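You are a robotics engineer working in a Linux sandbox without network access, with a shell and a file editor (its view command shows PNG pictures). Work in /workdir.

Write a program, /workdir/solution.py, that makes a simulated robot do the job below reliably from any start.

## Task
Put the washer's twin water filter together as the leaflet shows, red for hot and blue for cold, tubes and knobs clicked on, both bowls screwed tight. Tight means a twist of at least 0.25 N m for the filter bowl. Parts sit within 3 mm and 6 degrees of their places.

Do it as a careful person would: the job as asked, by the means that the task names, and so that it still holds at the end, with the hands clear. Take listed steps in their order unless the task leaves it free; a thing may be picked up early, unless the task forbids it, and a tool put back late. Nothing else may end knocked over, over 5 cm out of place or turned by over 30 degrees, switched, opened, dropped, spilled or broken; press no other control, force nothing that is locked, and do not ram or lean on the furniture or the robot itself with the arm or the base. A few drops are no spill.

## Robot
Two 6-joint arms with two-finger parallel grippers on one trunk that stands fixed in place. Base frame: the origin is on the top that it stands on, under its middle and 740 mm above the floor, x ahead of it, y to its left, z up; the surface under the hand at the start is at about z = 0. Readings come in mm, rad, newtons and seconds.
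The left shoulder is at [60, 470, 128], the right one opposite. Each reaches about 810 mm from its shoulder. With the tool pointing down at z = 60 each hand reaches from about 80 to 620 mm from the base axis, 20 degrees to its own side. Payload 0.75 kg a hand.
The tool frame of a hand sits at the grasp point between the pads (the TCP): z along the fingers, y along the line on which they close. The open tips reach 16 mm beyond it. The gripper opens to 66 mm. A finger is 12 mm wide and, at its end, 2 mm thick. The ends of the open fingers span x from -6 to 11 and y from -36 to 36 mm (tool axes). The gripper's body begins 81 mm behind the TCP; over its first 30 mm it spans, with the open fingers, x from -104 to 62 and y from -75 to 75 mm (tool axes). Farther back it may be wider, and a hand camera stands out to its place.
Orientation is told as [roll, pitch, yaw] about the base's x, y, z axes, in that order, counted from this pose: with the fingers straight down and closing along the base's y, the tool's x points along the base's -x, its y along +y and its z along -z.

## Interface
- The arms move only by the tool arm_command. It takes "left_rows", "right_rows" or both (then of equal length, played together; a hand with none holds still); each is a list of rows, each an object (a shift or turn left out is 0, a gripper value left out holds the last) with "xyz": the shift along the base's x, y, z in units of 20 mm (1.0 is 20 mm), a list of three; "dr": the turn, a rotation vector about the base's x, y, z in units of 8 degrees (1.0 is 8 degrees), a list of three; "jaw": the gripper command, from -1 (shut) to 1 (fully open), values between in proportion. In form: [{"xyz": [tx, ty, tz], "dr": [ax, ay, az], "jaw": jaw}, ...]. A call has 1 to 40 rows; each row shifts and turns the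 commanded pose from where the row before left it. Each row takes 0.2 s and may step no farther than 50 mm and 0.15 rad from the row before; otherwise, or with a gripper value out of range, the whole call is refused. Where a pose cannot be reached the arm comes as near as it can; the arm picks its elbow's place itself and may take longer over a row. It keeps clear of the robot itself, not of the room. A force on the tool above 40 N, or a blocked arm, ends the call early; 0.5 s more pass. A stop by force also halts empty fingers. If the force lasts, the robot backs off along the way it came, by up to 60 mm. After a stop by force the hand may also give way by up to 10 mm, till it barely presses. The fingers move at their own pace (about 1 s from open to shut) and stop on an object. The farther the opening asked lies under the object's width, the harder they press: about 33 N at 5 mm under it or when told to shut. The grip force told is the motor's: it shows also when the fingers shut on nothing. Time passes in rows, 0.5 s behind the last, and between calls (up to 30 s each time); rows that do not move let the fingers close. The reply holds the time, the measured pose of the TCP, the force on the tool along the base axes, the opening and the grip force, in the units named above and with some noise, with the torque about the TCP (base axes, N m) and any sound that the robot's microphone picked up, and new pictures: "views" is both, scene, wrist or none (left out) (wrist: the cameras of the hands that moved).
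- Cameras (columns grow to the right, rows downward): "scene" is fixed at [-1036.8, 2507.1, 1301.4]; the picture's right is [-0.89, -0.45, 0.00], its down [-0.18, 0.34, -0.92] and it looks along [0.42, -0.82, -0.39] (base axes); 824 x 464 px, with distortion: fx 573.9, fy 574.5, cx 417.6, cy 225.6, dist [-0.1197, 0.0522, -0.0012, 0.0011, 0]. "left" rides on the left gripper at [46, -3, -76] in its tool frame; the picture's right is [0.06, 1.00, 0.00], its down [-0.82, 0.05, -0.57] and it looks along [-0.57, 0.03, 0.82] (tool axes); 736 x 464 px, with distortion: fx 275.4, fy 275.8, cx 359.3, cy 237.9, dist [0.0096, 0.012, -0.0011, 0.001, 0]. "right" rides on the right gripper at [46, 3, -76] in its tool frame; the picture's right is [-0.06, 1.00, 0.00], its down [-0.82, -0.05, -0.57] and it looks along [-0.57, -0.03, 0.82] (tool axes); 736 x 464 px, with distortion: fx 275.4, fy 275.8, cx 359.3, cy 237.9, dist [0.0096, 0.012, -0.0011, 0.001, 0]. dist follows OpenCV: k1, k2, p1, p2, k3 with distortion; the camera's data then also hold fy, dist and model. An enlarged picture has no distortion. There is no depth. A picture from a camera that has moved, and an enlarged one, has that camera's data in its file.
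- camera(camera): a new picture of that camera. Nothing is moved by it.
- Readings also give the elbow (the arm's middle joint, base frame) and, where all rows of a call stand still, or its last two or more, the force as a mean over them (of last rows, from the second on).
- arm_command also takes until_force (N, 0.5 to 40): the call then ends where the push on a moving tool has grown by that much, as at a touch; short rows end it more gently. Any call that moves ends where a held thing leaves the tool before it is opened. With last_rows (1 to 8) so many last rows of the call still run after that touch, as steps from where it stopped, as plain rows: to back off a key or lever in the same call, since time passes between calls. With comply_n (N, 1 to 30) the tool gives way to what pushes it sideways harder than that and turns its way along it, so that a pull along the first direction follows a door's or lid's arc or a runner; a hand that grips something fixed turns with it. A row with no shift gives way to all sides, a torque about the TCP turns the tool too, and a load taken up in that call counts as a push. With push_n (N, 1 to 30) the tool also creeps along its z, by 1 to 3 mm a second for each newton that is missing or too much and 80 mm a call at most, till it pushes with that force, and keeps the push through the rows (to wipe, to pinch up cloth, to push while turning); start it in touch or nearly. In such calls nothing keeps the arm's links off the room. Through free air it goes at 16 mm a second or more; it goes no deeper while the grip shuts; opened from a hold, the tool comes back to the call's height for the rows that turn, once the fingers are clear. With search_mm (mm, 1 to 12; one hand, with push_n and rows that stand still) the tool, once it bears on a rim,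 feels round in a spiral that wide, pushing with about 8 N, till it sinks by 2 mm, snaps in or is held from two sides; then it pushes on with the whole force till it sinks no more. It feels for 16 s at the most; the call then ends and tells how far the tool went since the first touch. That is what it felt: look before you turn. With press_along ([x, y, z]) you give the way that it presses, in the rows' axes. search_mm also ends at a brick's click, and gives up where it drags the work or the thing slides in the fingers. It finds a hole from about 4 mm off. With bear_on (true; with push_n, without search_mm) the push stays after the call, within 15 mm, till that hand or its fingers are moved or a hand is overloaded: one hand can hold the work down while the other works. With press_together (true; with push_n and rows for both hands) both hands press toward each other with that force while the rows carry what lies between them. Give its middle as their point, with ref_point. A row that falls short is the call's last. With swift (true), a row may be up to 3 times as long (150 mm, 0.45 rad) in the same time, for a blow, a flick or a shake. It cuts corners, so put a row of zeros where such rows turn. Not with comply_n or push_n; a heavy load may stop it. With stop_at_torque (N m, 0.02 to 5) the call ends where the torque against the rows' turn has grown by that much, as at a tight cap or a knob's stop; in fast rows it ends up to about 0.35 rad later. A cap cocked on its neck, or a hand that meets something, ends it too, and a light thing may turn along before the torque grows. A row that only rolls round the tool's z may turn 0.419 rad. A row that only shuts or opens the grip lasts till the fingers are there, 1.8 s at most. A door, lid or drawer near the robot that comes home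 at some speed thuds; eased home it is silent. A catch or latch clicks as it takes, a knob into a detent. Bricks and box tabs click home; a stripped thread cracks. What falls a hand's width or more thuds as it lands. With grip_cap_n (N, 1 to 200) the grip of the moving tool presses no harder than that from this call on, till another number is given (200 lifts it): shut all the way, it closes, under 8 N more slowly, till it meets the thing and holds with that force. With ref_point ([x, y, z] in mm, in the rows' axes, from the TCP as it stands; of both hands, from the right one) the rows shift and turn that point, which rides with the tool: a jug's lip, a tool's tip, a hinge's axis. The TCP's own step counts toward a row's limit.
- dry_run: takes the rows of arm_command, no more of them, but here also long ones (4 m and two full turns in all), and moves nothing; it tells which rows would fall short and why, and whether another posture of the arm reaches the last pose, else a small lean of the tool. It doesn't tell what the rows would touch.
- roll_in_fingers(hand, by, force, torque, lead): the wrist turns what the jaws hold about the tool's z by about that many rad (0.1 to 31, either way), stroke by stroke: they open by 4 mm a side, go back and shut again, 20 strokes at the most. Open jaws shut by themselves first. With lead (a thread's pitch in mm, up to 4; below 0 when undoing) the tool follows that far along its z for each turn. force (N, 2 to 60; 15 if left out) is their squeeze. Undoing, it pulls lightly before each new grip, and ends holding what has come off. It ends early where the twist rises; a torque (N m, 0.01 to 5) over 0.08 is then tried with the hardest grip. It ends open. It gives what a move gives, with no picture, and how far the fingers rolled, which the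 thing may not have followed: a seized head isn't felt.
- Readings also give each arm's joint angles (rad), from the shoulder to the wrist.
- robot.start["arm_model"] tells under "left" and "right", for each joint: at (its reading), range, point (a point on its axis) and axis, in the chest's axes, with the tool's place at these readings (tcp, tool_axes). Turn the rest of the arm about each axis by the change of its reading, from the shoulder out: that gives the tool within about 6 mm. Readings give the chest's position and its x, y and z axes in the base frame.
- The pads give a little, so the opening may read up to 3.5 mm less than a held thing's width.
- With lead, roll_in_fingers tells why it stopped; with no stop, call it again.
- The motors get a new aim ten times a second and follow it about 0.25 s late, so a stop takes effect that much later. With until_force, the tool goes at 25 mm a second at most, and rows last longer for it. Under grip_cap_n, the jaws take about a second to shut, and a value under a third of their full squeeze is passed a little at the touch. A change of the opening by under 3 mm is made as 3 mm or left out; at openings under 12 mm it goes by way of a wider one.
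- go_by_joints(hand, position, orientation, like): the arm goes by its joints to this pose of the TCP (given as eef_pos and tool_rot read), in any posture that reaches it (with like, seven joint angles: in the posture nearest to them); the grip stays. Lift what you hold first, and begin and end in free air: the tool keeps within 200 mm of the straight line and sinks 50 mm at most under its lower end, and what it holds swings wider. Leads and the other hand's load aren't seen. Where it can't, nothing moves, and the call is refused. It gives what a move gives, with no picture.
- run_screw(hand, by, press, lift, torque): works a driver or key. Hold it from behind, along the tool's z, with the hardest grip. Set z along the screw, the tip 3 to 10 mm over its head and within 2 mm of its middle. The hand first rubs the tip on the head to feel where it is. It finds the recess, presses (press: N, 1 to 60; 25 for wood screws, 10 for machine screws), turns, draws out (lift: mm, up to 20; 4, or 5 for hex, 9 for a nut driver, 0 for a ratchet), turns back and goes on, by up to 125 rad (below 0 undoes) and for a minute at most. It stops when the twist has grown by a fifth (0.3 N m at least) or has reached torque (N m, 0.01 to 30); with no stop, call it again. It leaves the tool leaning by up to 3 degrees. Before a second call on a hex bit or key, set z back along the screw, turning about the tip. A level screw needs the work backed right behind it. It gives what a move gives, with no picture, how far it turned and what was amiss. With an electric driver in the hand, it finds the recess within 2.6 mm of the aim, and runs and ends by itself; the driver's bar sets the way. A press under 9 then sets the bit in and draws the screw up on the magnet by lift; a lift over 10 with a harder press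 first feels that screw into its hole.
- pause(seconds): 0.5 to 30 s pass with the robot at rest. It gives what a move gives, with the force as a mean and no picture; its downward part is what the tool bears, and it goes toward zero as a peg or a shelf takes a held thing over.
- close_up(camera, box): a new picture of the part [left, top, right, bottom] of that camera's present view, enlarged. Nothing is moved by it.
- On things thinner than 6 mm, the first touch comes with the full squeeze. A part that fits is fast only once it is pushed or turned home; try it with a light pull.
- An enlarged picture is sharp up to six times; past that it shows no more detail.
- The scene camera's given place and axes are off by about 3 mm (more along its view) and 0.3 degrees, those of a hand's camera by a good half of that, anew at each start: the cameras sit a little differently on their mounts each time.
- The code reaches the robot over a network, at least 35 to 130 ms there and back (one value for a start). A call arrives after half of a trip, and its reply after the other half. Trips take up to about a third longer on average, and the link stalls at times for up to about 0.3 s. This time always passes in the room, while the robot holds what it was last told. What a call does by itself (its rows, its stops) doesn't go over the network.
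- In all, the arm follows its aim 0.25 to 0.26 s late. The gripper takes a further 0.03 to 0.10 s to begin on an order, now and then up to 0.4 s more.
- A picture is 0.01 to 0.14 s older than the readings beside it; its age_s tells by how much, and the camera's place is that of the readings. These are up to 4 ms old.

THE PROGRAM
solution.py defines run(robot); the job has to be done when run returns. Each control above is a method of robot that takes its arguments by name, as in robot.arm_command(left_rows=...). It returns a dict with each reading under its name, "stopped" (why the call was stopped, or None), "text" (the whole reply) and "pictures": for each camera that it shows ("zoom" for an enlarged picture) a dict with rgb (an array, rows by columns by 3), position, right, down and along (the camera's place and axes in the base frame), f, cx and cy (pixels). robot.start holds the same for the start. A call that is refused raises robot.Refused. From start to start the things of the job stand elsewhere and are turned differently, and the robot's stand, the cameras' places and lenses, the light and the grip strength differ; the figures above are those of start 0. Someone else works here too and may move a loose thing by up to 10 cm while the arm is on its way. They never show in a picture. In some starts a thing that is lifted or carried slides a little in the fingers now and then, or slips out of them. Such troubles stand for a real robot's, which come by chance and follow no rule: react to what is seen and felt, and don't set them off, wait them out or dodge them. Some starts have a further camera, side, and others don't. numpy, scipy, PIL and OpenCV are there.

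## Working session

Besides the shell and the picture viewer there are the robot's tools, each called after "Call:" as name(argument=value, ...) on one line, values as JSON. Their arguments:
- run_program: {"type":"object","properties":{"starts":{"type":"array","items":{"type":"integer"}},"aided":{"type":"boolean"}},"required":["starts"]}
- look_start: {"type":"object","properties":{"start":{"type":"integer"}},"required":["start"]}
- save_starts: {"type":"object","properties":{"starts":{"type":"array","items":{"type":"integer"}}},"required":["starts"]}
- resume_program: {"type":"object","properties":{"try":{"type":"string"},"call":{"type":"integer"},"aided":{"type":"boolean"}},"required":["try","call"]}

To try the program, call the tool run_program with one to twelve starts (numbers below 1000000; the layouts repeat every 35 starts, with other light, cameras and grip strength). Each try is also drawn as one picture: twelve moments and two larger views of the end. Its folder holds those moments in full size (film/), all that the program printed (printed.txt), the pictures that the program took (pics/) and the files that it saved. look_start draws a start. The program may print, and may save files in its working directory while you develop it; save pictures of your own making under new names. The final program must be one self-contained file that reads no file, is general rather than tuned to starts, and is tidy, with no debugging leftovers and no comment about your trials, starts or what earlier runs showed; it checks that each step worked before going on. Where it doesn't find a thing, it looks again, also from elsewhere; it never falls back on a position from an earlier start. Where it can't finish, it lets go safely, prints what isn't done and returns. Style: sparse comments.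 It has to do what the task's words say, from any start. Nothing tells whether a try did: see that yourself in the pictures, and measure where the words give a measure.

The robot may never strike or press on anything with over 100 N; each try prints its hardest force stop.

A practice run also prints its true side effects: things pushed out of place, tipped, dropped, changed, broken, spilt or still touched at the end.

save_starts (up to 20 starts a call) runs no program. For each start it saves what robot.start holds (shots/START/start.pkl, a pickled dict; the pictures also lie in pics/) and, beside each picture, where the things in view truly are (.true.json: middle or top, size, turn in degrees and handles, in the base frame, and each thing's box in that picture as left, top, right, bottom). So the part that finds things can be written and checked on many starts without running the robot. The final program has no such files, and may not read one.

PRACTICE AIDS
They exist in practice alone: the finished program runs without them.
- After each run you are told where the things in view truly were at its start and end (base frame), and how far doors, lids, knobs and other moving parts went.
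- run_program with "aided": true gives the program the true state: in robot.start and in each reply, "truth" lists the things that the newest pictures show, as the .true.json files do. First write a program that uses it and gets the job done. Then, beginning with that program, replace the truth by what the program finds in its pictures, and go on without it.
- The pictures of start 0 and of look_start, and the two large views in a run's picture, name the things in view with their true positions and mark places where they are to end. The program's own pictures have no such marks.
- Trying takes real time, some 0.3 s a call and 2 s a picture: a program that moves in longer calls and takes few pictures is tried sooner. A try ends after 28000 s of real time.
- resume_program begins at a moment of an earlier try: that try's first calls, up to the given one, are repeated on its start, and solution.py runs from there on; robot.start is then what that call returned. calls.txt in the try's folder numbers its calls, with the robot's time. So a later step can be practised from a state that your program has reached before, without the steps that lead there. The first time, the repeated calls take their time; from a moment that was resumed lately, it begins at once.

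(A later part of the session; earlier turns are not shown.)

```bash
cd /workdir; cat src/c_search.py src/c_sweep.py src/d_arm.py
```

```text
def ramp(value, low, high):
    return np.clip((value - low) / (high - low), 0, 1)


def materials(shot):
    """How much each pixel looks like each material, from 0 to 1."""
    r, g, b = cv2.split(cv2.GaussianBlur(shot.image, (0, 0), 0.6) + 0.04)
    light, cool = (r + g + b) / 3, b / r
    around = cv2.morphologyEx(light, cv2.MORPH_CLOSE, np.ones((21, 21), np.uint8))
    red, blue = ramp(r / g, 1.8, 2.3) * ramp(b / g, 0.7, 0.9), ramp(cool, 1.8, 2.3)
    maps = {"red": red, "blue": blue,
            "brass": ramp(b / g, 0.8, 0.65) * ramp(r / g, 2.0, 1.7),
            "wood": ramp(cool, 0.8, 0.72) * ramp(r / g, 1.08, 1.13) * ramp(r / g, 1.6, 1.45),
            "dark": ramp(light / around, 0.76, 0.66) * ramp(np.abs(np.log(cool / 1.05)), 0.3, 0.2),
            "rubber": ramp(cool, 0.5, 0.65) * ramp(light, 0.5, 0.38),
            "paper": ramp(cool, 1.04, 1.09) * ramp(cool, 1.24, 1.18) * ramp(light, 0.75, 0.9),
            "grey": ramp(cool, 1.1, 1.2) * (1 - blue),
            "table": ramp(np.abs(np.log(cool)), 0.16, 0.1) * ramp(light, 0.3, 0.42)}
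    return {name: np.float32(value * shot.free) for name, value in maps.items()}


def rubber_share(shot, pose, solids):
    """How much of a seal's top face, where it would show in that pose, looks like rubber."""
    points = apply(pose, [rot(Z * a) @ [27.3, 0, SEAL.length] for a in np.arange(36) * 10 * DEG])
    shown = shot.shows(points) & ~blocked(np.zeros(3), points, solids)
    return shot.sample(materials(shot)["rubber"], shot.project(points)) @ shown / max(shown.sum(), 1)


# A shot with the camera's pose and the robot's own bodies as they stood.
View = namedtuple("View", "shot camera robot")


def search_manifold(view):
    """The manifold's rough place in the base frame, from a top view of the picture."""
    cell, corner, half = 5.0, np.array([-250.0, -600.0]), 38
    points = apply(inv(view.camera), grid(np.arange(190), np.arange(240), [2]) * cell + np.r_[corner, 0])
    seen = materials(view.shot)
    layers = cv2.merge([seen["red"], seen["blue"], seen["grey"] + seen["brass"] - seen["table"]])
    top = view.shot.sample(cv2.GaussianBlur(layers, (0, 0), 1.5), view.shot.project(points).reshape(240, 190, 2))
    top *= (points[:, 2] > 20).reshape(240, 190, 1)
    dx, dy = np.meshgrid(*[np.arange(-half, half + 1) * cell] * 2)
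    best = (-np.inf, None)
    for yaw in np.arange(0, 360, 4) * DEG:
        u, v = dx * np.cos(yaw) + dy * np.sin(yaw), dy * np.cos(yaw) - dx * np.sin(yaw)
        label = (abs(u) > LABEL[0]) & (abs(u) < LABEL[1]) & (v > LABEL[2]) & (v < LABEL[3])
        plate, rim = (abs(u) < 160) & (abs(v) < 60), (abs(u) < 175) & (abs(v) < 75)
        template = np.dstack([6 * (label & (u < 0)), 6 * (label & (u > 0)), (plate & ~label) - 0.7 * (rim & ~plate)])
        _, score, _, at = cv2.minMaxLoc(cv2.matchTemplate(top, np.float32(template), cv2.TM_CCORR))
        if score > best[0]:
            best = score, frame(rot(Z * yaw), np.r_[corner + (np.array(at) + half) * cell, 0])
    return best[1]


LEAFLET_FACE = frame(rot(-X * 30 * DEG))


def search_leaflet(views):
    """The leaflet with its stand, as a box. It leans back and faces the robot from the far side of the table."""
    u, h = np.linspace(-195, 195, 14), np.linspace(20, 230, 8)
    inner = apply(LEAFLET_FACE, np.r_[grid(u, [0], [8, 25]), grid([-202, -185, 185, 202], [0], h)])
    outer = np.r_[grid(u, [-8, -25], [0]), apply(LEAFLET_FACE, grid([-235, -218, 218, 235], [0], h))]
    papers = [cv2.GaussianBlur(materials(view.shot)["paper"] - 0.5 * view.shot.free, (0, 0), 2) for view in views]

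    def score(x, y, yaw):
        places, total = grid(x, y, [0]), 0
        points = (np.r_[inner, outer] @ rot(Z * yaw).T + places[:, None]).reshape(-1, 3)
        for view, paper in zip(views, papers):
            P = apply(inv(view.camera), points)
            pixels = view.shot.project(P).reshape(len(places), -1, 2)
            total = total + view.shot.sample(paper, pixels) * (P[:, 2] > 20).reshape(len(places), -1)
        total = np.subtract(*np.split(total, 2, axis=1)).mean(1)
        return total.max(), *places[total.argmax(), :2], yaw

    best = max(score(np.arange(280, 680, 20), np.arange(-320, 321, 20), yaw) for yaw in np.arange(-114, -65, 8) * DEG)
    fine = np.arange(-20, 21, 4)
    merit, x, y, yaw = max(score(best[1] + fine, best[2] + fine, best[3] + k * DEG) for k in range(-6, 7))
    middle = frame(rot(Z * yaw), (x, y, 0)) @ LEAFLET_FACE @ frame(p=(0, 145, 153))
    return [Box(middle, np.array([216, 150, 158]))] if merit > 0.5 else []


# For each material: the kinds that show it, with the height along the part of the middle of that patch.
MARKS = {"wood": [(BLOCK, 16)], "red": [(KNOB, 15), (CARTRIDGE, 65)], "blue": [(KNOB, 15), (CARTRIDGE, 65)],
         "grey": [(BOWL, 52)], "dark": [(SEAL, 5)]}
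# The tilts at which each kind can rest, with how much a fit counts. An upturned knob also fits as an upright one.
TILTS = {SEAL: {0: 1}, CARTRIDGE: {0: 1, 90: 0.85}, BOWL: {90: 1, 0: 0.85, 180: 0.85},
         KNOB: {0: 1, 180: 1.35, 85: 0.9}, BLOCK: {0: 1}}


def patches(view, material, known):
    """Patches of a material that the known bodies do not explain, by their distance and sight line."""
    shot = view.shot
    clear = shot.clear_of([apply(inv(view.camera), skin(body)) for body in known + view.robot])
    mask = np.uint8(materials(shot)[material] * clear > 0.5)
    _, _, stats, middles = cv2.connectedComponentsWithStats(cv2.morphologyEx(mask, cv2.MORPH_CLOSE, np.ones((3, 3))))
    for pixels, middle in zip(stats[1:, 4], middles[1:]):
        ray = view.camera[:3, :3] @ shot.rays(middle)[0]
        distance = (view.camera[2, 3] - 20) / max(-ray[2], 1e-3)
        x, y, _ = view.camera[:3, 3] + distance * ray
        area = pixels * (distance / shot.focal[0]) ** 2
        if distance < 800 and -130 < x < 700 and abs(y) < 650 and 250 < area < 16000:
            yield distance, ray


def stances(kind, mark, tilt, eye, ray):
    """Poses of a part at rest on the table, tilted by that much, whose mark lies on the sight line."""
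    yaws = range(0, 90, 15) if kind is BLOCK else range(0, 360, 20) if tilt % 180 else [0]
    lowest = np.sin(tilt * DEG) * kind.radius - min(np.cos(tilt * DEG), 0) * kind.length
    for yaw in yaws:
        R = rot(Z * yaw * DEG) @ rot(Y * tilt * DEG)
        yield frame(R, eye + ray * (lowest + mark * R[2, 2] - eye[2]) / ray[2] - mark * R[:, 2])


# Circles round a part's axis on which its material shows, or does not: radius, height, weight.
SIGNS = {SEAL: [(26.6, 4.5, 1), (17, 4.5, -0.3), (36, 4.5, -0.3)],
         TUBE: [(3, z, 0.25) for z in (26, 40, 55, 69)] + [(3, 12, -0.2), (3, 83, -0.2), (14, 35, -0.2), (14, 60, -0.2)],
         CARTRIDGE: [(15, 3.5, 0.5), (15, 64.5, 0.5), (10, 34, -0.3), (28, 3.5, -0.2), (28, 64.5, -0.2)],
         BOWL: [(20, 28, 0.3), (20, 55, 0.3), (18, 82, 0.4), (27, 6, -0.2), (15, 110, -0.2), (42, 55, -0.3)]}


def likeness(shot, kind, colour):
    """How much each pixel looks like a part, whatever lies behind it. A tube is known by its dots."""
    seen = materials(shot)
    r, g, b = cv2.split(shot.image + 0.04)
    light, neutral = (r + g + b) / 3, ramp(b / r, 0.55, 0.7) * ramp(b / r, 1.7, 1.4)
    if kind is SEAL:
        around = cv2.morphologyEx(light, cv2.MORPH_CLOSE, np.ones((21, 21), np.uint8))
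        return neutral * seen["rubber"] * ramp(light / around, 0.92, 0.66)
    if kind is TUBE:
        smooth = np.log(cv2.GaussianBlur(light, (0, 0), 0.7))
        xx, yy, xy = (cv2.Sobel(smooth, -1, *order) / 4 for order in ((2, 0), (0, 2), (1, 1)))
        pits = ramp((xx + yy) / 2 - np.hypot((xx - yy) / 2, xy), 0.004, 0.03)
        return ramp(cv2.GaussianBlur(pits * neutral * ramp(cv2.blur(light, (7, 7)), 0.3, 0.45), (0, 0), 2.5), 0.01, 0.13)
    return seen["grey"] * ramp(light, 0.6, 0.8) if kind is BOWL else seen[colour]


def evidence_in(views, kind, colour, known):
    """A function that gives, for rows of points, the mean likeness to a part in the views that show them."""
    maps = []
    for view in views:
        clear = view.shot.clear_of([apply(inv(view.camera), skin(body)) for body in known + view.robot])
        maps.append(cv2.GaussianBlur(np.float32(np.dstack([likeness(view.shot, kind, colour) * clear, clear])), (0, 0), 1))

    def evidence(points):
        total = sum(view.shot.sample(image, view.shot.project(apply(inv(view.camera), points)).reshape(len(points), -1, 2))
                    for view, image in zip(views, maps))
        return total[..., 0] / np.maximum(total[..., 1], 2.5)

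    return evidence


def sweep(evidence, kind, point):
    """Likely poses of a fallen part round a point, with their scores: drawn at random, then bred from the best."""
    rng, a = np.random.default_rng(0), np.arange(12) * np.pi / 6
    model = np.vstack([np.c_[r * np.cos(a + z), r * np.sin(a + z), 0 * a + z - kind.length / 2] for r, z, _ in SIGNS[kind]])
    weights = np.repeat([weight / 12 for _, _, weight in SIGNS[kind]], 12)
    cells = grid(*[np.arange(-240.0, 241, 4)] * 2, np.arange(4, 120, 4)) + flat(point)
    chance = np.float64(evidence(cells.reshape(-1, 121, 3))).ravel() ** 3 + 1e-9
    turns = Rotation.random(20000, rng).as_matrix()
    centres = rng.choice(cells, 20000, p=chance / chance.sum())
    centres -= np.einsum("nij,nj->ni", turns, rng.choice(model[weights > 0], 20000))
    for play, keep in ((6, 100), (4, 50), (2.5, 30), (1.5, 20), (1, 20), (0, 8)):
        axes = turns[:, :, 2]
        lowest = centres[:, 2] - np.hypot(*axes.T[:2]) * kind.radius - np.abs(axes[:, 2]) * kind.length / 2
        scores = evidence(model @ turns.transpose(0, 2, 1) + centres[:, None]) @ weights + np.minimum(lowest + 5, 0) / 20
        order, best = np.argsort(-scores), []
        while len(best) < keep and len(order):
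            best.append(order[0])
            apart = np.linalg.norm(centres[order] - centres[order[0]], axis=1) > 20
            order = order[apart | (axes[order] @ axes[order[0]] < 0.8)]
        found = [(scores[k], frame(turns[k], centres[k] - axes[k] * kind.length / 2)) for k in best]
        moves = rng.standard_normal((150 * len(best), 6)) * play
        moves[::150] = 0
        centres = np.repeat(centres[best], 150, 0) + moves[:, :3]
        turns = Rotation.from_rotvec(moves[:, 3:] / 30).as_matrix() @ np.repeat(turns[best], 150, 0)
    return found


def flipped(pose, height):
    """The pose turned upside down about a point on its axis."""
    return pose @ frame(rot(X * np.pi), 2 * height * Z)


def plain_end(view, pose):
    """How well the edges of a tube's plain end show in that pose, be it lighter or darker than its ground."""
    def wall(sign):
        return lambda eye: lathe([(0, 0, sign * BLACK), (8, 0, sign * BLACK), (8, 12, None), (8, 13, None)], eye, 2)

    found = [view.shot.edges(wall(sign), inv(view.camera) @ pose, 2.5, least=0.015) for sign in (1, -1)]
    return np.maximum(found[0][3], found[1][3]).mean() if found[0] else 0


class Arm:
    """Six joints: waist, shoulder, elbow, forearm roll, wrist pitch and hand roll."""

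    LOW = np.array([-2.6, -1.65, 0.55, -2.3, 0.35, -2.9])
    HIGH = np.array([2.6, 1.13, 2.9, 2.3, 2.08, 2.9])

    def __init__(self, model, chest):
        point = np.array(model["point"]) + chest
        self.shoulder = point[1]
        self.upper, self.fore = norm(point[3] - point[1]), norm(point[5] - point[3])
        self.hand = norm(np.array(model["tcp"]) + chest - point[5])
        side = np.sign(model["axis"][0][2])
        self.signs = np.array([side, 1, 1, side, 1, side])
        ahead, _, up = (point[3] - point[1]) @ rot(Z * side * model["at"][0])
        self.crook = np.arctan2(ahead, up) - model["at"][1]

    def links(self, q):
        """The elbow, the wrist and the tool's frame."""
        waist = rot(Z * q[0])
        forearm = waist @ rot(Y * (q[1] + q[2]))
        elbow = self.shoulder + waist @ [np.sin(q[1] + self.crook), 0, np.cos(q[1] + self.crook)] * self.upper
        wrist = elbow + forearm[:, 2] * self.fore
        R = forearm @ rot(Z * q[3]) @ rot(Y * q[4]) @ rot(Z * q[5])
        return elbow, wrist, frame(R, wrist + R[:, 2] * self.hand)

    def pose(self, q):
        return self.links(q)[2]

    def solve(self, T, slack=0.0):
        """The joint angles for a tool pose, or None where it lies out of comfortable reach."""
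        d = T[:3, 3] - T[:3, 2] * self.hand - self.shoulder
        a, b, c = self.upper, self.fore, norm(d)
        if not 120 < c < a + b:
            return None
        waist = np.arctan2(d[1], d[0])
        lean = angle(d, Z) - np.arccos((a * a + c * c - b * b) / (2 * a * c))
        bend = np.arccos((c * c - a * a - b * b) / (2 * a * b))
        R = (rot(Z * waist) @ rot(Y * (lean + bend))).T @ T[:3, :3]
        q = np.array([waist, lean - self.crook, bend + self.crook, np.arctan2(R[1, 2], R[0, 2]),
                      np.arccos(np.clip(R[2, 2], -1, 1)), np.arctan2(R[2, 1], -R[2, 0])])
        return q if np.all(q > self.LOW - slack) and np.all(q < self.HIGH + slack) else None


class Calibration:
    """Kalman filter over the manifold's place and each arm's joint errors: a lasting part and a passing one."""

    LASTING = np.array([0.03, 0.02, 0.025, 0.04, 0.045, 0.04])
    PASSING = np.array([0.0025, 0.002, 0.003, 0.004, 0.004, 0.005])

    def __init__(self):
        self.state = np.zeros(27)
        self.cover = np.diag(np.r_[self.LASTING, self.PASSING, self.LASTING, self.PASSING, 0, 0, 0] ** 2)

    def errors(self, index, state=None):
        state = self.state if state is None else state
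        return state[12 * index:12 * index + 12].reshape(2, 6).sum(0)

    def lasting(self, index):
        return self.state[12 * index:12 * index + 6]

    def manifold(self, state=None):
        x, y, yaw = (self.state if state is None else state)[24:]
        return frame(rot(Z * yaw), (x, y, 0))

    def place_manifold(self, pose):
        self.state[24:] = pose[0, 3], pose[1, 3], np.arctan2(pose[1, 0], pose[0, 0])
        self.cover[24:], self.cover[:, 24:] = 0, 0
        self.cover[24:, 24:] = np.diag([50.0, 50.0, 0.3]) ** 2

    def travelled(self, index, way):
        kept, part = np.exp(-norm(way) / 0.3), slice(12 * index + 6, 12 * index + 12)
        self.state[part] *= kept
        self.cover[part] *= kept
        self.cover[:, part] *= kept
        self.cover[part, part] += np.diag(self.PASSING ** 2 * (1 - kept ** 2) + 0.0005 ** 2)
        self.cover[24:, 24:] += np.diag([0.1, 0.1, 0.0005]) ** 2

    def observe(self, index, camera_at, fit):
        """Takes in a fit of the manifold; False, with nothing changed, where it is too far from the forecast."""
        def miss(state):
            return offset(inv(fit.pose) @ inv(camera_at(self.errors(index, state))) @ self.manifold(state))

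        noise = np.linalg.inv(fit.information + spread(30, 30, 30, 10, 10, 10))
        noise += np.linalg.inv(spread(0.1, 0.1, 0.2, 0.1, 0.1, 0.1))
        state = self.state
        for _ in range(3):
            here = miss(state)
            H = np.transpose([(miss(state + 1e-5 * e) - here) / 1e-5 for e in np.eye(27)])
            surprise = H @ (state - self.state) - here
            weight = np.linalg.inv(H @ self.cover @ H.T + noise)
            gain = self.cover @ H.T @ weight
            state = self.state + gain @ surprise
        self.chi = surprise @ weight @ surprise
        if self.chi > 60:
            return False
        self.state, self.cover = state, self.cover - gain @ H @ self.cover
        self.cover = (self.cover + self.cover.T) / 2
        return True
```

```bash
cd /workdir; cat src/e_hand.py src/f_space.py 
```

```text
TABLE = grid(np.arange(0.0, 560, 8), np.arange(-560.0, 561, 8), [0.0])


class Trouble(Exception):
    """A step did not work out; the job looks again and tries anew."""


class Lost(Trouble):
    """A part was not found anywhere."""


def between(A, B, t):
    return frame(rot(rotvec(B[:3, :3] @ A[:3, :3].T) * t) @ A[:3, :3], A[:3, 3] + t * (B[:3, 3] - A[:3, 3]))


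def steps(A, B, shift, turn):
    return max(norm(B[:3, 3] - A[:3, 3]) / shift, norm(rotvec(B[:3, :3] @ A[:3, :3].T)) / turn)


def pose_of(picture):
    return frame(squared(np.c_[picture["right"], picture["down"], picture["along"]]), picture["position"])


class Hand:
    """One arm with its gripper and camera. Poses and joint angles are the calibrated ones."""

    # Friction keeps each joint about this far behind its command, whichever way it goes.
    SLACK = np.array([0.002, 0.013, 0.007, 0.004, 0.004, 0.002])

    def __init__(self, robot, name, index, calibration):
        self.robot, self.name, self.index, self.calibration = robot, name, index, calibration
        self.arm = Arm(robot.start["arm_model"][name], np.array(robot.start["chest position"]))
        self.angles, self.load, self.tone, self.gain = None, None, None, 1.0
        self.way, self.lead, self.slack, self.clicked = np.zeros(6), np.zeros(6), self.SLACK, False
        self.take(robot.start)
        picture = robot.start["pictures"][name]
        self.mount = inv(self.pose) @ pose_of(picture)

    def take(self, reply):
        angles = np.array(reply[self.name + "_joint angles"])[[0, 1, 3, 4, 5, 6]] * self.arm.signs
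        if self.angles is not None:
            self.calibration.travelled(self.index, angles - self.angles)
        self.angles, self.opening = angles, reply[self.name + "_grip_width"]
        self.force, self.torque = np.array(reply[self.name + "_force"]), np.array(reply[self.name + "_wrist_torque"])
        self.clicked |= any(line.startswith("heard") and ("snap" in line or "click" in line)
                            for line in reply["text"].splitlines())
        return reply

    @property
    def q(self):
        return self.angles + self.calibration.errors(self.index)

    @property
    def pose(self):
        return self.arm.pose(self.q)

    @property
    def camera(self):
        return self.pose @ self.mount

    def camera_with(self, errors):
        return self.arm.pose(self.angles + errors) @ self.mount

    def command(self, rows, **options):
        for first in range(0, len(rows), 40):
            try:
                reply = self.take(self.robot.arm_command(**{self.name + "_rows": rows[first:first + 40]}, **options))
            except self.robot.Refused as error:
                raise Trouble(str(error)) from error
            if reply["stopped"]:
                break
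        return reply

    def follow(self, path, **options):
        """Runs through joint angles, a row for each, leading every joint by its slack."""
        start, before, errors = self.q, self.way, self.calibration.errors(self.index)
        reached, rows, command = start, [], start - errors + self.lead
        aim = self.arm.pose(command)
        for q in path:
            goes = ((q - reached) * self.way > 0) | (np.abs(q - reached) > 0.0012)
            self.way, reached = np.where(goes, np.sign(q - reached), self.way), np.where(goes, q, reached)
            command = np.where(goes, reached - errors + self.slack * self.way, command)
            last, aim = aim, self.arm.pose(command)
            count = int(steps(last, aim, 49, 0.147)) + 1
            rows += [{"xyz": list((aim[:3, 3] - last[:3, 3]) / 20 / count),
                      "dr": list(rotvec(aim[:3, :3] @ last[:3, :3].T) / (8 * DEG) / count)}] * count
        reply = self.command(rows, **options)
        overshoot = (self.q - reached) * self.way * (self.way * before < 0) * (norm(reached - start) < 0.06)
        self.slack = np.clip(self.slack - 0.3 * overshoot, 0.3 * self.SLACK, 1.3 * self.SLACK)
        trust = 0.5 * np.exp(-norm(reached - start) / 0.2)
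        self.lead = trust * (command - self.angles) + (1 - trust) * self.slack * self.way
        if reply["stopped"]:
            self.way, self.lead = np.zeros(6), np.zeros(6)
            raise Trouble(reply["stopped"])
        return reply

    def ease(self, goal, point, within, tries=8):
        """Closes in on a pose with a point of the tool. Elbow and wrist do the last part, as they move more finely."""
        for _ in range(tries):
            q, here = self.q, apply(self.pose, point)
            miss = apply(goal, point) - here
            if norm(miss * [1, 1, 0.7]) < within:
                break
            if norm(miss) > 7:
                self.slide(goal, 5)
            else:
                effects = np.transpose([apply(self.arm.pose(q + 1e-4 * e), point) - here for e in np.eye(6)[2:5]])
                self.follow([q + np.r_[0, 0, np.linalg.lstsq(effects, 1e-4 * miss, 0.05)[0], 0]])

    def line(self, goal, speed):
        """Joint angles along a straight line, `speed` mm apart."""
        start = self.pose
        count = int(steps(start, goal, speed, 0.12)) + 1
        path = [self.arm.solve(between(start, goal, (k + 1) / count), 0.2) for k in range(count)]
        if any(q is None for q in path):
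            raise Trouble("out of reach")
        return path

    def slide(self, goal, speed=20, **options):
        return self.follow(self.line(goal, speed), **options)

    def rise(self, height):
        """Goes straight up, as far as the arm reaches."""
        poses = [shifted(self.pose, Z * z) for z in np.arange(height, 5, -10)]
        goal = next((T for T in poses if self.arm.solve(T, 0.12) is not None), None)
        if goal is not None:
            self.slide(goal, 12)

    def press(self, force, rows, **options):
        """Creeps straight down till the tool pushes with that force."""
        down = self.arm.pose(self.angles)[:3, :3] @ -self.pose[2, :3]
        reply = self.command([{"xyz": [0, 0, 0]}] * rows, push_n=force, press_along=list(down), **options)
        self.way, self.lead = np.zeros(6), np.zeros(6)
        return reply

    def rest(self):
        return self.command([{"xyz": [0, 0, 0]}] * 4)

    def jaws(self, opening, **options):
        return self.command([{"jaw": float(np.clip(opening / 33 - 1, -1, 1))}], **options)

    def shoot(self):
        """A picture, scaled so that the bare table is (1, 1, 1)."""
        picture = self.command([{"xyz": [0, 0, 0]}], views="wrist")["pictures"][self.name]
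        shot = Shot(picture, self.mount, self.opening)
        table = apply(inv(self.camera), TABLE)
        table = table[shot.shows(table)]
        if len(table) > 100:
            colours = shot.sample(shot.image, shot.project(table)) + 1
            self.tone = np.median(colours, 0) if self.tone is None else self.tone
            ratios = np.log(colours / self.tone)
            bare = np.ptp(ratios, axis=1) < 0.08
            if bare.sum() > 50:
                self.gain = np.exp(np.clip(np.percentile(ratios[bare].mean(1), 60), -0.4, 0.4))
        shot.image /= np.float32(self.tone * self.gain)
        return shot

    def measure_mount(self):
        """Finds the camera's true place on the gripper from the outline of the open fingers."""
        shot = self.shoot()
        shot.free[:] = 1
        fit = shot.align(lambda eye: finger_outline(self.opening), inv(self.mount), spread(2, 2, 2, 0.2, 0.2, 0.2),
                         (20, 12, 6, 3, 2), least=0.03)
        if fit.support > 0.6:
            self.mount = inv(fit.pose)
        return fit.support > 0.6

    def holds(self):
        width = 4.4 if self.load.kind is SEAL else 2 * self.load.kind.radius
        return max(1.5, width - 6) < self.opening < width + 5

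    def sight_load(self, shot, again=False):
        """Measures how the held part sits in the fingers. Again: keeps the last measure unless it has slid."""
        load = self.load
        if not self.holds():
            raise Trouble(f"the {load} is not in the fingers")
        pose = inv(self.mount) @ load.pose
        fit = shot.lock(load.outline, [pose], load.leeway(PINCH, 2.5, 1.5, 3, 2, 4, 2))
        if again:
            same = shot.align(load.outline, pose, spread(*[0.05] * 6), (2,))
            fit = same if same.support > fit.support - 0.2 else fit
        elif fit.support < 0.38:
            swung = [inv(self.mount) @ frame(rot(Y * a * DEG), PINCH + z * Z) @ frame(p=-PINCH) @ load.pose
                     for a, z in grid(range(-45, 46, 15), (-15, 0, 15))]
            wide = shot.lock(load.outline, swung, load.leeway(PINCH, 6, 1.5, 6, 3, 6, 3), tries=20000)
            fit = wide if wide.support > max(fit.support + 0.15, 0.45) else fit
        self.lfit = fit
        seen = fit.support > (0.18 if again else 0.3)
        if seen:
            load.move(self.mount @ fit.pose)
        return seen

    def roll(self, by, pace, **options):
        """Turns the last joint alone, `pace` rad a row."""
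        count = int(abs(by) / pace) + 1
        turn = self.arm.pose(self.angles + self.lead)[:3, 2] * by / count / (8 * DEG)
        reply = self.command([{"dr": list(turn)}] * count, **options)
        if options:
            self.way, self.lead = np.zeros(6), np.zeros(6)
        return reply


TRUNK = [Solid(np.zeros(3), Z, 50, 85), Solid(70 * Z, unit([-0.3, 0, 1]), 28, 480),
         Solid(np.array([-130.0, 0, 520]), Z, 70, 200)]
PINCH, TIPS = np.array([1.5, 0, 10]), np.array([4, 0, 16.6])


def backed(T, distance):
    return shifted(T, -distance * T[:3, 2])


def rod(a, b, radius):
    return Solid(a, unit(b - a), radius, norm(b - a))


def arm_base(arm):
    foot = flat(arm.shoulder)
    return [Solid(foot, Z, 112, 22), Solid(foot, Z, 72, 170), Box(frame(p=foot - 130 * X), np.array([70, 55, 80]))]


def arm_links(arm, q):
    elbow, wrist, T = arm.links(q)
    return [rod(arm.shoulder, elbow, 50), rod(elbow, wrist, 50), rod(apply(T, 17 * Z), apply(T, -230 * Z), 115)]


def gripper_cloud(opening):
    """Points on the gripper in the tool's frame, each with the radius of a ball around it."""
    back, along, out, side = grid([0, 6, 13, 21, 30, 40, 52, 65, 80], [0, 0.5, 1], [0, 1], [-1, 1]).T
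    fingers = np.c_[(10 + 0.18 * back) * along - (3 + 0.36 * back) * (1 - along),
                    side * (opening / 2 + out * (2.5 + 0.42 * back)), 16.6 - back, 0.04 * back]
    face = grid(np.linspace(-100, 58, 11), np.linspace(-71, 71, 10), [-87], [7])
    camera = grid([46, 64], [-18, 0, 18], [-80], [10])
    housing = grid(np.linspace(-80, 40, 4), [-52, 0, 52], [-112, -145], [28])
    return np.vstack([fingers, face, camera, housing])


def distances(points, obstacle):
    if isinstance(obstacle, Box):
        beyond = np.abs(apply(inv(obstacle.pose), points)) - obstacle.half
    else:
        e = points - obstacle.foot
        z = e @ obstacle.axis
        beyond = np.c_[np.sqrt(np.maximum((e * e).sum(1) - z * z, 0)) - obstacle.radius,
                       np.maximum(-z, z - obstacle.length)]
    return np.sqrt((np.maximum(beyond, 0) ** 2).sum(1)) + np.minimum(beyond.max(1), 0)


class Space:
    """Clearances of one arm, and of what it holds, among obstacles."""

    def __init__(self, arm, obstacles, opening, load=None):
        self.arm, self.obstacles, self.cloud = arm, obstacles, gripper_cloud(opening)
        if load is not None:
            self.cloud = np.vstack([self.cloud, np.c_[load, np.zeros(len(load))]])

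    def gap(self, q, low=False):
        """The least clearance. Height counts for less than room; in `low` moves only where it runs out."""
        elbow, wrist, T = self.arm.links(q)
        links = np.linspace(wrist, elbow, 8)
        points = np.vstack([apply(T, self.cloud[:, :3]), links])
        radii = np.r_[self.cloud[:, 3], np.full(len(links), 45)]
        least = (points[:, 2] - radii).min()
        least = min(least, 15 + least / 5)
        if low:
            least = 60 if (points[:, 2] - 2.5 * np.minimum(radii, 7) - np.maximum(radii - 7, 0)).min() > 0 else -1
        outer = np.array([distances(np.vstack([apply(T, -60 * Z), links]), o).min() for o in self.obstacles])
        for k in np.argsort(outer):
            if outer[k] - 170 < min(least, 60):
                least = min(least, (distances(points, self.obstacles[k]) - radii).min())
        return least

    def along(self, poses, slack=0.0):
        """The least clearance over low tool poses; -inf if one is out of reach."""
        qs = [self.arm.solve(T, slack) for T in poses]
        if any(q is None for q in qs) or np.ptp(qs, axis=0).max() > 1.5:
            return -np.inf
        return min(self.gap(q, True) for q in qs)

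    def ways_up(self, q):
        T = self.arm.pose(q)
        lifts = [self.arm.solve(shifted(T, Z * height), 0.05) for height in (40, 100, 170)]
        raised = q.copy()
        raised[1:5] = -0.2, 1.55, q[3], np.clip(q[1] + q[2] + q[4] - 1.35, 0.9, 1.9)
        return [q] + [lift for lift in lifts if lift is not None and np.abs(lift - q).max() < 1] + [raised]

    def leg(self, a, b):
        """Samples of a straight leg in joint space: joint angles, clearances, and their spacing in mm."""
        length = norm((b - a) * [520, 480, 380, 220, 220, 110])
        qs = np.linspace(a, b, int(length / 25) + 2)
        return qs, np.array([self.gap(q) for q in qs]), length / (len(qs) - 1)

    def route(self, start, goal, speed):
        """Joint angles for each row of a roomy way, going slowly where it is tight; None if there is none."""
        nodes = self.ways_up(start) + self.ways_up(goal)[::-1]
        best = [(0.0, [])] + [(np.inf, None)] * (len(nodes) - 1)
        for i, k in itertools.combinations(range(len(nodes)), 2):
            if best[i][0] + 100 * norm(nodes[k] - nodes[i]) < min(best[k][0], best[-1][0]):
                qs, gaps, step = self.leg(nodes[i], nodes[k])
                cost = best[i][0] + 30 + step * np.sum(1 + (np.maximum(40 - gaps[1:], 0) / 12) ** 4)
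                if cost < best[k][0] and gaps[1:].min() > min(2, gaps[0]):
                    best[k] = cost, best[i][1] + [(qs, gaps)]
            if i == 0 and k == len(nodes) - 1 and best[k][1] and best[k][1][0][1].min() > 40:
                break
        if best[-1][1] is None:
            return None
        path = []
        for qs, gaps in best[-1][1]:
            poses = [self.arm.pose(q) for q in qs]
            paces = np.clip(np.minimum(gaps[1:], gaps[:-1]), 12, speed)
            rows = np.cumsum([0] + [steps(A, B, pace, pace / 330) for A, B, pace in zip(poses, poses[1:], paces)])
            at = np.interp(np.linspace(0, rows[-1], int(rows[-1]) + 2)[1:], rows, np.linspace(0, 1, len(qs)))
            path += [qs[0] + t * (qs[-1] - qs[0]) for t in at]
        return path
```

```bash
cd /workdir; cat src/f_world.py src/g_bench.py src/h_plan.py
```

```text
STEPS = [(kind, colour) for kind in (SEAL, TUBE, CARTRIDGE, BOWL, KNOB) for colour in SIDES]


def seat_of(kind, colour):
    return frame(p=(SIDES[colour] * (VALVE if kind is KNOB else HEAD), 0, kind.seat))


def part_for(kind, colour):
    return kind, colour if kind in (CARTRIDGE, KNOB) else None


class World:
    """What stands on the table, and how it is found in views."""

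    def __init__(self):
        self.calibration, self.found_manifold = Calibration(), False
        self.loose, self.fitted, self.leaflet, self.emptied = [], [], [], []

    @property
    def manifold(self):
        return self.calibration.manifold()

    def manifold_bodies(self):
        stems = [Solid(s * VALVE * X, Z, 4, STEM_TOP) for s in (-1, 1)]
        bodies = [moved(self.manifold, solid) for solid in BRASS_SOLIDS + stems]
        return bodies + [Box(self.manifold @ frame(p=5 * Z), np.array([160, 60, 5]))] if self.found_manifold else []

    def labels(self):
        return [Box(self.manifold @ frame(p=(s * 90, -46, 10)), np.array([63, 15, 1])) for s in (-1, 1)]

    def parts(self, without=None):
        """All parts and blocks but one, given as a loose thing or as a step."""
        fitted = [Thing(*step, self.manifold @ seat_of(*step)) for step in self.fitted if step != without]
        return fitted + [thing for thing in self.loose if thing is not without]

    def hiding(self, view, thing=None):
        """What may hide a thing, or else the manifold, in the camera's frame."""
        solids = view.robot + [other.solid for other in self.parts(thing) if other.kind not in (BLOCK, SEAL)]
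        solids += self.manifold_bodies() if thing else []
        return [moved(inv(view.camera), solid) for solid in solids if isinstance(solid, Solid)]

    def take_away(self, thing):
        self.loose.remove(thing)
        self.emptied.append(thing.block)

    def missing(self, held):
        """Kind and colour of each thing that should be on the table and has not been found there."""
        wanted = [part_for(*step) for step in STEPS if step not in self.fitted] + [(BLOCK, None)] * 2
        for thing in self.loose + held:
            wanted.remove(part_for(thing.kind, thing.colour))
        return wanted

    def match(self, view, thing, poses, play):
        """Fits a resting thing near one of these poses: its pose, the support, and the share of it in view."""
        guess = Thing(thing.kind, None, poses[0])
        prior = guess.leeway(guess.centre, play, play, 0.7, 0.5, 0.5, 8)
        solids = self.hiding(view, thing)
        solids += [moved(inv(view.camera), thing.block.solid._replace(radius=26))] if thing.block else []
        fit = view.shot.lock(thing.outline, [inv(view.camera) @ pose for pose in poses], prior, solids, thing.contrast)
        pose = view.camera @ fit.pose
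        rests = abs(pose[2, 3] - guess.pose[2, 3]) < 16 and abs(angle(pose[:3, 2], Z) - angle(guess.axis, Z)) < 0.2
        return pose, fit.support * rests, fit.seen / len(thing.outline(inv(fit.pose)[:3, 3]).points)

    def shown(self, view, thing):
        """The share of a thing that a view should show."""
        points = apply(inv(view.camera), skin(thing.solid))
        return np.mean(view.shot.shows(points) & ~blocked(np.zeros(3), points, self.hiding(view, thing)))

    def best_views(self, views, thing):
        rated = [(self.shown(view, thing), norm(view.camera[:3, 3] - thing.centre), view) for view in views]
        rated = sorted([r for r in rated if r[0] > 0.6 and r[1] < 700], key=lambda r: r[1] / r[0] ** 2)
        return [view for _, _, view in rated[:3]]

    def sight(self, view, thing):
        """Measures a loose thing from near by; False if it is not seen there."""
        thing = thing.block or thing
        tilt, tries = (5, 8000) if thing.fallen else (1.5, 2000)
        prior, solids = thing.leeway(thing.centre, 4, 4, 3, tilt, tilt, 4), self.hiding(view, thing)
        fit = view.shot.lock(thing.outline, [inv(view.camera) @ thing.pose], prior, solids, thing.contrast, tries)
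        self.fit = fit
        if fit.support > 0.4:
            thing.move(view.camera @ fit.pose)
        return fit.support > 0.4

    def confirm(self, views, thing):
        """Measures a thing in the best views of it and gives their support, NaN if no view should show it."""
        fits = [self.match(view, thing, [thing.pose], 7) for view in self.best_views(views, thing)]
        good = [pose for pose, support, _ in fits if support > 0.55]
        if good and not thing.block:
            thing.move(good[0])
        return np.median([support for _, support, _ in fits]) if fits else np.nan

    def explain(self, views, view, material, ray, wanted):
        """The wanted thing that accounts best for a patch, with its merit."""
        best, colour = (0.5, None), material if material in PAINTS else None
        for kind, mark in MARKS[material]:
            for tilt, trust in TILTS[kind].items() if (kind, colour) in wanted else ():
                poses = list(stances(kind, mark, tilt, view.camera[:3, 3], ray))
                thing = Thing(kind, colour, poses[0])
                if trust < best[0] or any(distances(thing.centre[None], box) < 0 for box in self.leaflet):
                    continue
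                thing.pose, support, share = self.match(view, thing, poses, 9)
                if support * min(share + 0.4, 1) > 0.5:
                    best = max(best, (trust * self.confirm(views, thing), thing), key=lambda pair: pair[0])
                LOG.append((material, 0, kind.name, tilt, support, best[0], thing.centre))
        return best

    def candidates(self, views, material, wanted):
        """Things that account for the patches of a material, each with its merit."""
        known = [thing.solid for thing in self.parts()] + self.labels()
        known += [] if material in PAINTS else self.leaflet
        known += self.manifold_bodies() if material in ("wood", "grey") else []
        seeds, found = [(*patch, view) for view in views for patch in patches(view, material, known)], []
        for distance, ray, view in sorted(seeds, key=lambda seed: seed[0]):
            eye = view.camera[:3, 3]
            explained = [thing.solid._replace(radius=thing.kind.radius + 8) for _, thing in found]
            if not blocked(eye, np.array([eye + 2 * distance * ray]), explained)[0]:
                found += [pair for pair in [self.explain(views, view, material, ray, wanted)] if pair[1]]
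        return found

    def hunt(self, views, kind, colour, point):
        """Things that a fallen part may be, in any pose round a point, each with its merit."""
        known = [thing.solid for thing in self.parts() if thing.kind is kind or thing.kind not in (BLOCK, SEAL)]
        known, found = known + self.leaflet + (self.labels() if colour else []), []
        for score, pose in sweep(evidence_in(views, kind, colour, known), kind, point):
            if kind is TUBE:
                pose = max(pose, flipped(pose, 47.5), key=lambda T: sum(plain_end(view, T) for view in views))
            thing = Thing(kind, colour, pose, fallen=True)
            if kind is not TUBE and score > 0.25:
                for view in self.best_views(views, thing)[::-1]:
                    self.sight(view, thing)
                support = self.confirm(views, thing)
                score = max(support, (support + score) / 2)
            if kind in (SEAL, CARTRIDGE) and thing.axis[2] < 0:
                thing.pose = flipped(thing.pose, kind.length / 2)
            found += [(score, thing)] if score > 0.55 else []
        return sorted(found, key=lambda pair: -pair[0])[:1]

    def adopt(self, found, held):
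        for merit, thing in sorted(found, key=lambda pair: -pair[0]):
            thing.merit = merit
            alone = all(norm(thing.centre - other.centre) > 20 for other in self.parts())
            if alone and (thing.kind, thing.colour) in self.missing(held):
                self.loose.append(thing)
            else: LOG.append(('extra', 0, thing.kind.name, 0, merit, 0, thing.centre))

    def update(self, views, held, point=None):
        """Measures the known things anew and looks for missing ones, round a point also for fallen ones.

        One view alone does not rule a thing out.
        """
        supports = {thing: self.confirm(views, thing) for thing in self.loose if not thing.block}
        doubted = [thing for thing in self.loose if supports[thing.block or thing] < 0.4]
        LOG.extend(('confirm', 0, t.kind.name, 0, s, 0, t.centre) for t, s in supports.items())
        self.loose = [thing for thing in self.loose if thing not in doubted]
        for material, marks in MARKS.items():
            if material == "red" and point is not None:
                for kind, colour in [part for part in self.missing(held) if part[0] in SIGNS]:
                    self.adopt(self.hunt(views, kind, colour, point), held)
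            wanted = self.missing(held)
            if any((kind, material if material in PAINTS else None) in wanted for kind, _ in marks):
                self.adopt(self.candidates(views, material, wanted), held)
            if material == "wood" and (TUBE, None) in wanted:
                tubes = [Thing(TUBE, None, None, thing) for thing in self.loose
                         if thing.kind is BLOCK and thing not in self.emptied]
                rated = [(self.confirm(views, tube), tube) for tube in tubes]
                LOG.extend(('intube', 0, 'tube', 0, s, 0, t.centre) for s, t in rated)
                self.adopt([pair for pair in rated if pair[0] > 0.3], held)
        if len(views) == 1:
            self.adopt([(0, thing) for thing in doubted if not thing.block], held)
            self.adopt([(0, thing) for thing in doubted if thing.block in self.loose], held)
LOG=[]


# Places to look from, high over the table: heading from the shoulder, reach, the tool's lean and roll.
VIEWS = [(-45, 240, 0, -45), (-60, 240, 0, 0), (-75, 400, 0, -45), (-60, 240, 0, 45), (-30, 240, 0, 45),
         (-15, 240, 0, -45), (15, 320, 15, -90)]
MORE_VIEWS = [(-90, 240, 0, 45), (-100, 300, 0, 0), (-60, 400, 15, 45), (-45, 440, 20, 0), (-25, 420, 20, -45),
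              (-10, 400, 15, 45), (0, 200, -15, 0), (-45, 200, -15, 0), (20, 240, 0, 45)]


class Bench(World):
    """The table with the two hands that look at it and move over it."""

    def __init__(self, robot):
        super().__init__()
        self.hands = [Hand(robot, name, k, self.calibration) for k, name in enumerate(("left", "right"))]
        self.stand = TRUNK + [body for hand in self.hands for body in arm_base(hand.arm)]

    def other(self, hand):
        return self.hands[1 - hand.index]

    def other_arm(self, hand):
        return arm_links(self.other(hand).arm, self.other(hand).q)

    @property
    def held(self):
        return [hand.load for hand in self.hands if hand.load]

    @property
    def holder(self):
        return next((hand for hand in self.hands if hand.load), None)

    def obstacles(self, without=None):
        return self.stand + self.manifold_bodies() + self.leaflet + [thing.solid for thing in self.parts(without)]

    def space(self, hand, without=None, opening=66):
        return Space(hand.arm, self.obstacles(without), opening)

    def travel(self, hand, goal):
        q, load = hand.arm.solve(goal, 0.05), hand.load
        space = Space(hand.arm, self.obstacles() + self.other_arm(hand), hand.opening, load and skin(load.solid))
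        path = None if q is None else space.route(hand.q, q, 36 if load else 45)
        if path is None:
            raise Trouble("no free way")
        hand.follow(path)

    def park(self, hand):
        goal = frame(DOWN, hand.arm.shoulder + [240, 0, 170])
        if norm(hand.pose[:3, 3] - goal[:3, 3]) > 30:
            self.travel(hand, goal)

    def look(self, hand):
        """A new view, with the hand calibrated on the manifold where that shows; also whether it does."""
        shot = hand.shoot()
        robot = self.stand + self.other_arm(hand) + ([moved(hand.pose, hand.load.solid)] if hand.load else [])
        seen = self.sight_manifold(hand, View(shot, hand.camera, robot))
        return View(shot, hand.camera, robot), seen

    def sight_manifold(self, hand, view):
        """Calibrates on the manifold. Where it is not as expected, it is sought in the whole picture."""
        def fit_at(pose):
            self.mfit = view.shot.align(manifold_outline, inv(view.camera) @ pose, spread(20, 20, 20, 4, 4, 4),
                                   (12, 9, 6, 4, 3, 2, 2), self.hiding(view), least=0.012)
            return self.mfit

        def observe(fit):
            return self.calibration.observe(hand.index, hand.camera_with, fit)

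        if self.found_manifold:
            fit = fit_at(self.manifold)
            if fit.seen < 100 or (fit.support > 0.48 and observe(fit)):
                return fit.seen >= 100
        fitted, self.fitted = self.fitted, []
        fit = fit_at(search_manifold(view))
        self.fitted = fitted
        if fit.support < 0.6 or fit.seen < 150:
            return False
        if not (self.found_manifold and observe(fit)):
            self.calibration.place_manifold(view.camera @ fit.pose)
            self.found_manifold = True
            return observe(fit)
        return True

    @staticmethod
    def lookouts(hand, views):
        side = np.sign(hand.arm.shoulder[1])
        for heading, reach, lean, roll in views:
            T = frame(rot(-Y * lean * DEG) @ rot(Z * side * roll * DEG) @ DOWN, (reach, 0, 300))
            yield frame(rot(Z * side * heading * DEG), flat(hand.arm.shoulder)) @ T

    def lookouts_over(self, hand, point):
        """Poses that show the table round a point from different sides."""
        reach, space = point - hand.arm.shoulder, self.space(hand)
        for side, lean, roll in ((30, 0, -70), (0, 0, -70), (0, 25, 0), (0, 0, 70), (-30, 0, 70)):
            turns = [rot(Z * np.arctan2(reach[1], reach[0])) @ rot([side * DEG, -(lean + more) * DEG, 0])
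                     @ rot(Z * roll * DEG) @ DOWN for more in (0, 15, -15, 30, -30, 45)]
            poses = [backed(frame(R, flat(point) + 30 * R[:, 0]), 230) for R in turns]
            yield from [T for T in poses if space.along([T]) > 25][:1]

    def tour(self, hand, poses):
        """The views from those of the poses that the hand gets to."""
        self.park(self.other(hand))
        taken = []
        for T in poses:
            with contextlib.suppress(Trouble):
                self.travel(hand, T)
                taken.append((hand.angles, self.look(hand)[0]))
        return taken

    def survey(self, views):
        tours = [(hand, self.tour(hand, self.lookouts(hand, views))) for hand in self.hands]
        views = [view._replace(camera=hand.arm.pose(angles + self.calibration.lasting(hand.index)) @ hand.mount)
                 for hand, taken in tours for angles, view in taken]
        self.leaflet = self.leaflet or search_leaflet(views)
        if self.found_manifold:
            self.update(views, self.held)

    def searches(self, point):
        """Looks round a point, then farther and farther afield, pausing after each look."""
        yield self.look_over(point)
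        yield self.survey(VIEWS)
        for other in sorted(grid((130, 420), (-400, -130, 130, 400), [0]), key=lambda other: norm(other - point)):
            yield self.look_over(other)
        yield self.survey(MORE_VIEWS)

    def look_over(self, point):
        hand = min(self.hands, key=lambda hand: norm(point - hand.arm.shoulder) - 1000 * bool(hand.load))
        self.update([view for _, view in self.tour(hand, self.lookouts_over(hand, point))], self.held, point)


# `grip` is the tool's pose in the part's frame, `place` the part's pose on the table or, if `final`, on the manifold.
Plan = namedtuple("Plan", "cost hand thing grip place final")
SPINS = [frame(rot(Z * a)) for a in np.arange(24) * 15 * DEG]


def strain(arm, T, slack):
    """What speaks against a tool pose: a leaning tool, joints near their limits, a stretched arm."""
    q = arm.solve(T, slack) if T[2, 2] < -0.45 and abs(T[2, 1]) < 0.52 else None
    if q is None:
        return np.inf
    margin = np.minimum(q - arm.LOW, arm.HIGH - q)
    cramp = 30 * np.maximum(0.3 - margin, 0).sum() + 80 * max(0.9 - q[2], 0)
    return 12 * angle(T[:3, 2], -Z) ** 2 + 25 * abs(T[2, 1]) + abs(q[5]) + cramp


def easiest(space, options, poses_of, least, ample=22, slack=0.0):
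    """The cost and the choice among options (extra cost, tool pose, choice) that leave the least room or more."""
    best = np.inf, None
    ranked = [(extra + strain(space.arm, T, slack), T, choice) for extra, T, choice in options]
    for cost, T, choice in sorted(ranked, key=lambda option: option[0]):
        if cost >= best[0]:
            break
        room = space.along(poses_of(T), slack)
        cost += max(ample - room, 0) ** 2 / 12
        if room > least and cost < best[0]:
            best = cost, choice
    return best


def approach(T):
    return [T, backed(T, 35), backed(T, 75), shifted(T, 45 * Z)]


class Planner:
    """Chooses a hand and a grip that bring a part to its seat, or else to a handier place on the table."""

    def __init__(self, bench):
        self.bench = bench

    @staticmethod
    def ways_to_hold(kind):
        """Tool poses in the part's frame, all but for a turn about its axis."""
        for tilt in range(-180, 180, 15):
            sideways = 30 < abs(tilt) < 150
            if kind is SEAL:
                pinches = [(0, side * SEAL_WALL, kind.grip - abs(tilt) / 30) for side in (-1, 1) if abs(tilt) <= 30]
            elif sideways:
                pinches = [(0, 0, 14)] if kind is KNOB else [(0, 0, share * kind.length) for share in (0.5, 0.68)]
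            else:
                pinches = [(0, 0, kind.grip if abs(tilt) < 90 else max(kind.length - kind.grip, 12))]
            for pinch in pinches:
                between_pads = PINCH * [kind is not BOWL, 1, 1.35 if sideways and kind is TUBE else 1]
                yield frame(rot(Y * tilt * DEG) @ DOWN, pinch) @ frame(p=-between_pads)

    def grips(self, hand, thing, opening):
        """For each way to hold the thing that the hand can take: the cost and the grip."""
        space, found = self.bench.space(hand, thing, opening), []
        up = Z @ thing.pose[:3, :3]
        level = frame(rot(Z * np.arctan2(up[1], up[0])))
        for hold in self.ways_to_hold(thing.kind):
            grips = [level @ spin @ hold for spin in SPINS]
            cost, grip = easiest(space, [(0, thing.pose @ grip, grip) for grip in grips], approach, 3)
            if grip is not None:
                found.append((cost, grip))
        return sorted(found, key=lambda option: option[0])

    def at_seat(self, hand, kind, colour, grip, without=None):
        """The cost and the part's pose on the manifold, turned the best way, for fitting it with that grip."""
        # A bowl has room to pass over the tube off centre, nearer to the arm.
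        low, high = 62 if kind is SEAL else kind.seat + 8, kind.entry + (-12 if kind is BOWL else 10)
        entry = shifted(self.bench.manifold, Z * (high - kind.seat))
        # A seal goes on with the side away from the fingers lowest.
        hook = frame(rot(np.cross(unit(flat(apply(grip, PINCH))), Z) * 12 * DEG * (kind is SEAL)))
        outside = unit([SIDES[colour] * (2 if kind is KNOB else 1), -1, 0])
        options = [(-8 * (seat @ grip)[:3, 0] @ outside, entry @ seat @ grip, seat)
                   for seat in (seat_of(kind, colour) @ spin @ hook for spin in SPINS)]
        space, slack = self.bench.space(hand, without), 0.1 if hand.load else 0
        return easiest(space, options, lambda T: [T, shifted(T, Z * (low - high))], 2, 14, slack)

    def at_spot(self, hand, thing, grip, place):
        """The same for setting the part down on the table in that pose, or turned about the vertical."""
        spot = frame(p=apply(place, Z * thing.kind.length / 2))
        reach = unit(flat(spot[:3, 3] - hand.arm.shoulder))
        # A lying part is best taken up again with its axis across the line from the shoulder.
        options = [(10 * abs(reach @ pose[:3, 2]), pose @ grip, pose)
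                   for pose in (spot @ spin @ inv(spot) @ place for spin in SPINS)]
        return easiest(self.bench.space(hand, thing), options, approach, 5)

    def spots(self, thing, hands):
        """Free places on the table within easy reach of these hands, the best first."""
        points = grid(np.arange(20.0, 500, 20), np.arange(-400.0, 401, 20), [12.0])
        room = np.min([distances(points, obstacle) for obstacle in self.bench.obstacles(thing)], 0) - thing.kind.radius
        cost = np.maximum(80 - room, 0) ** 2 / 60 + np.where(room < 16, np.inf, 0)
        cost += np.linalg.norm(points - thing.centre, axis=1) / 40
        for hand in hands:
            reach = np.linalg.norm((points - hand.arm.shoulder)[:, :2], axis=1)
            cost += (np.maximum(reach - 450, 0) / 18) ** 2 + (np.maximum(300 - reach, 0) / 18) ** 2
        chosen = []
        for k in np.argsort(cost)[:400]:
            if cost[k] < np.inf and all(norm(flat(points[k]) - other) > 35 for _, other in chosen):
                chosen.append((cost[k], flat(points[k])))
        return chosen[:6]

    def fetch(self, thing, colour):
        """The best plan for a loose thing, or None."""
        plans = [self.plan(thing, colour, {hand: self.grips(hand, thing, opening) for hand in self.bench.hands}, 35, [])
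                 for opening in ((66, thing.kind.gape) if thing.fallen else (66,))]
        return min(filter(None, plans), key=lambda plan: plan.cost, default=None)

    def carry(self, hand, colour, direct):
        """The best plan for what a hand holds. At worst it is set down as it hangs in the fingers."""
        load = hand.load
        hanging = frame(DOWN) @ load.pose
        hanging = shifted(hanging, -apply(frame(DOWN), load.centre) * [1, 1, 0])
        hanging = shifted(hanging, -Z * skin(Thing(load.kind, None, hanging).solid)[:, 2].min())
        thing = Thing(load.kind, load.colour, hand.pose @ load.pose)
        plan = self.plan(thing, colour, {hand: [(0, inv(load.pose))]}, 120 * direct, [(400, hanging)])
        if plan is None:
            raise Trouble(f"no room for the {load}")
        return plan

    def fitting(self, thing, colour, grips):
        """The best plan that fits a thing with one of these grips."""
        plans = [Plan(np.inf, *[None] * 5)]
        for hand in grips:
            for cost, grip in grips[hand]:
                tilt = angle(grip[:3, 2], -Z) / DEG
                if tilt < thing.kind.lean + 7:
                    more, place = self.at_seat(hand, thing.kind, colour, grip, thing)
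                    plans.append(Plan(cost + tilt + more, hand, thing, grip, place, True))
        return min(plans, key=lambda plan: plan.cost)

    def ideal(self, thing, colour):
        """The best plan if the thing could be held in any way."""
        holds = [(0, hold) for hold in self.ways_to_hold(thing.kind)]
        return self.fitting(thing, colour, dict.fromkeys(self.bench.hands, holds))

    def plan(self, thing, colour, grips, fair, more_stances):
        """Fits the thing at once if that costs less than `fair`, and not at all if that is 0; else weighs up."""
        best = self.fitting(thing, colour, grips if fair else {})
        if best.cost < fair:
            return best
        kind, ideal = thing.kind, self.ideal(thing, colour)
        lying = [] if kind is SEAL else [(120, frame(rot(Y * np.pi / 2), (-kind.length / 2, 0, kind.radius)))]
        for (extra, stance), hand in itertools.product([(45, frame())] + lying + more_stances, grips):
            extra += min(ideal.cost, 200)
            spots = self.spots(thing, {hand, ideal.hand or hand}) if extra < best.cost else []
            for (cost, grip), (far, spot) in itertools.product(grips[hand], spots):
                if cost + far + extra < best.cost:
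                    more, place = self.at_spot(hand, thing, grip, shifted(self.rolled(stance, grip), spot))
                    plan = Plan(cost + far + extra + more, hand, thing, grip, place, False)
                    best = min(best, plan, key=lambda p: p.cost)
        return best if best.hand else None

    @staticmethod
    def rolled(stance, grip):
        """The stance, turned about the part's axis so that the fingers close level and come from above."""
        level = frame(rot(Z * np.arctan2(grip[0, 1], grip[1, 1])))
        return min((stance @ spin @ level for spin in SPINS[::12]), key=lambda pose: (pose @ grip)[2, 2])
```

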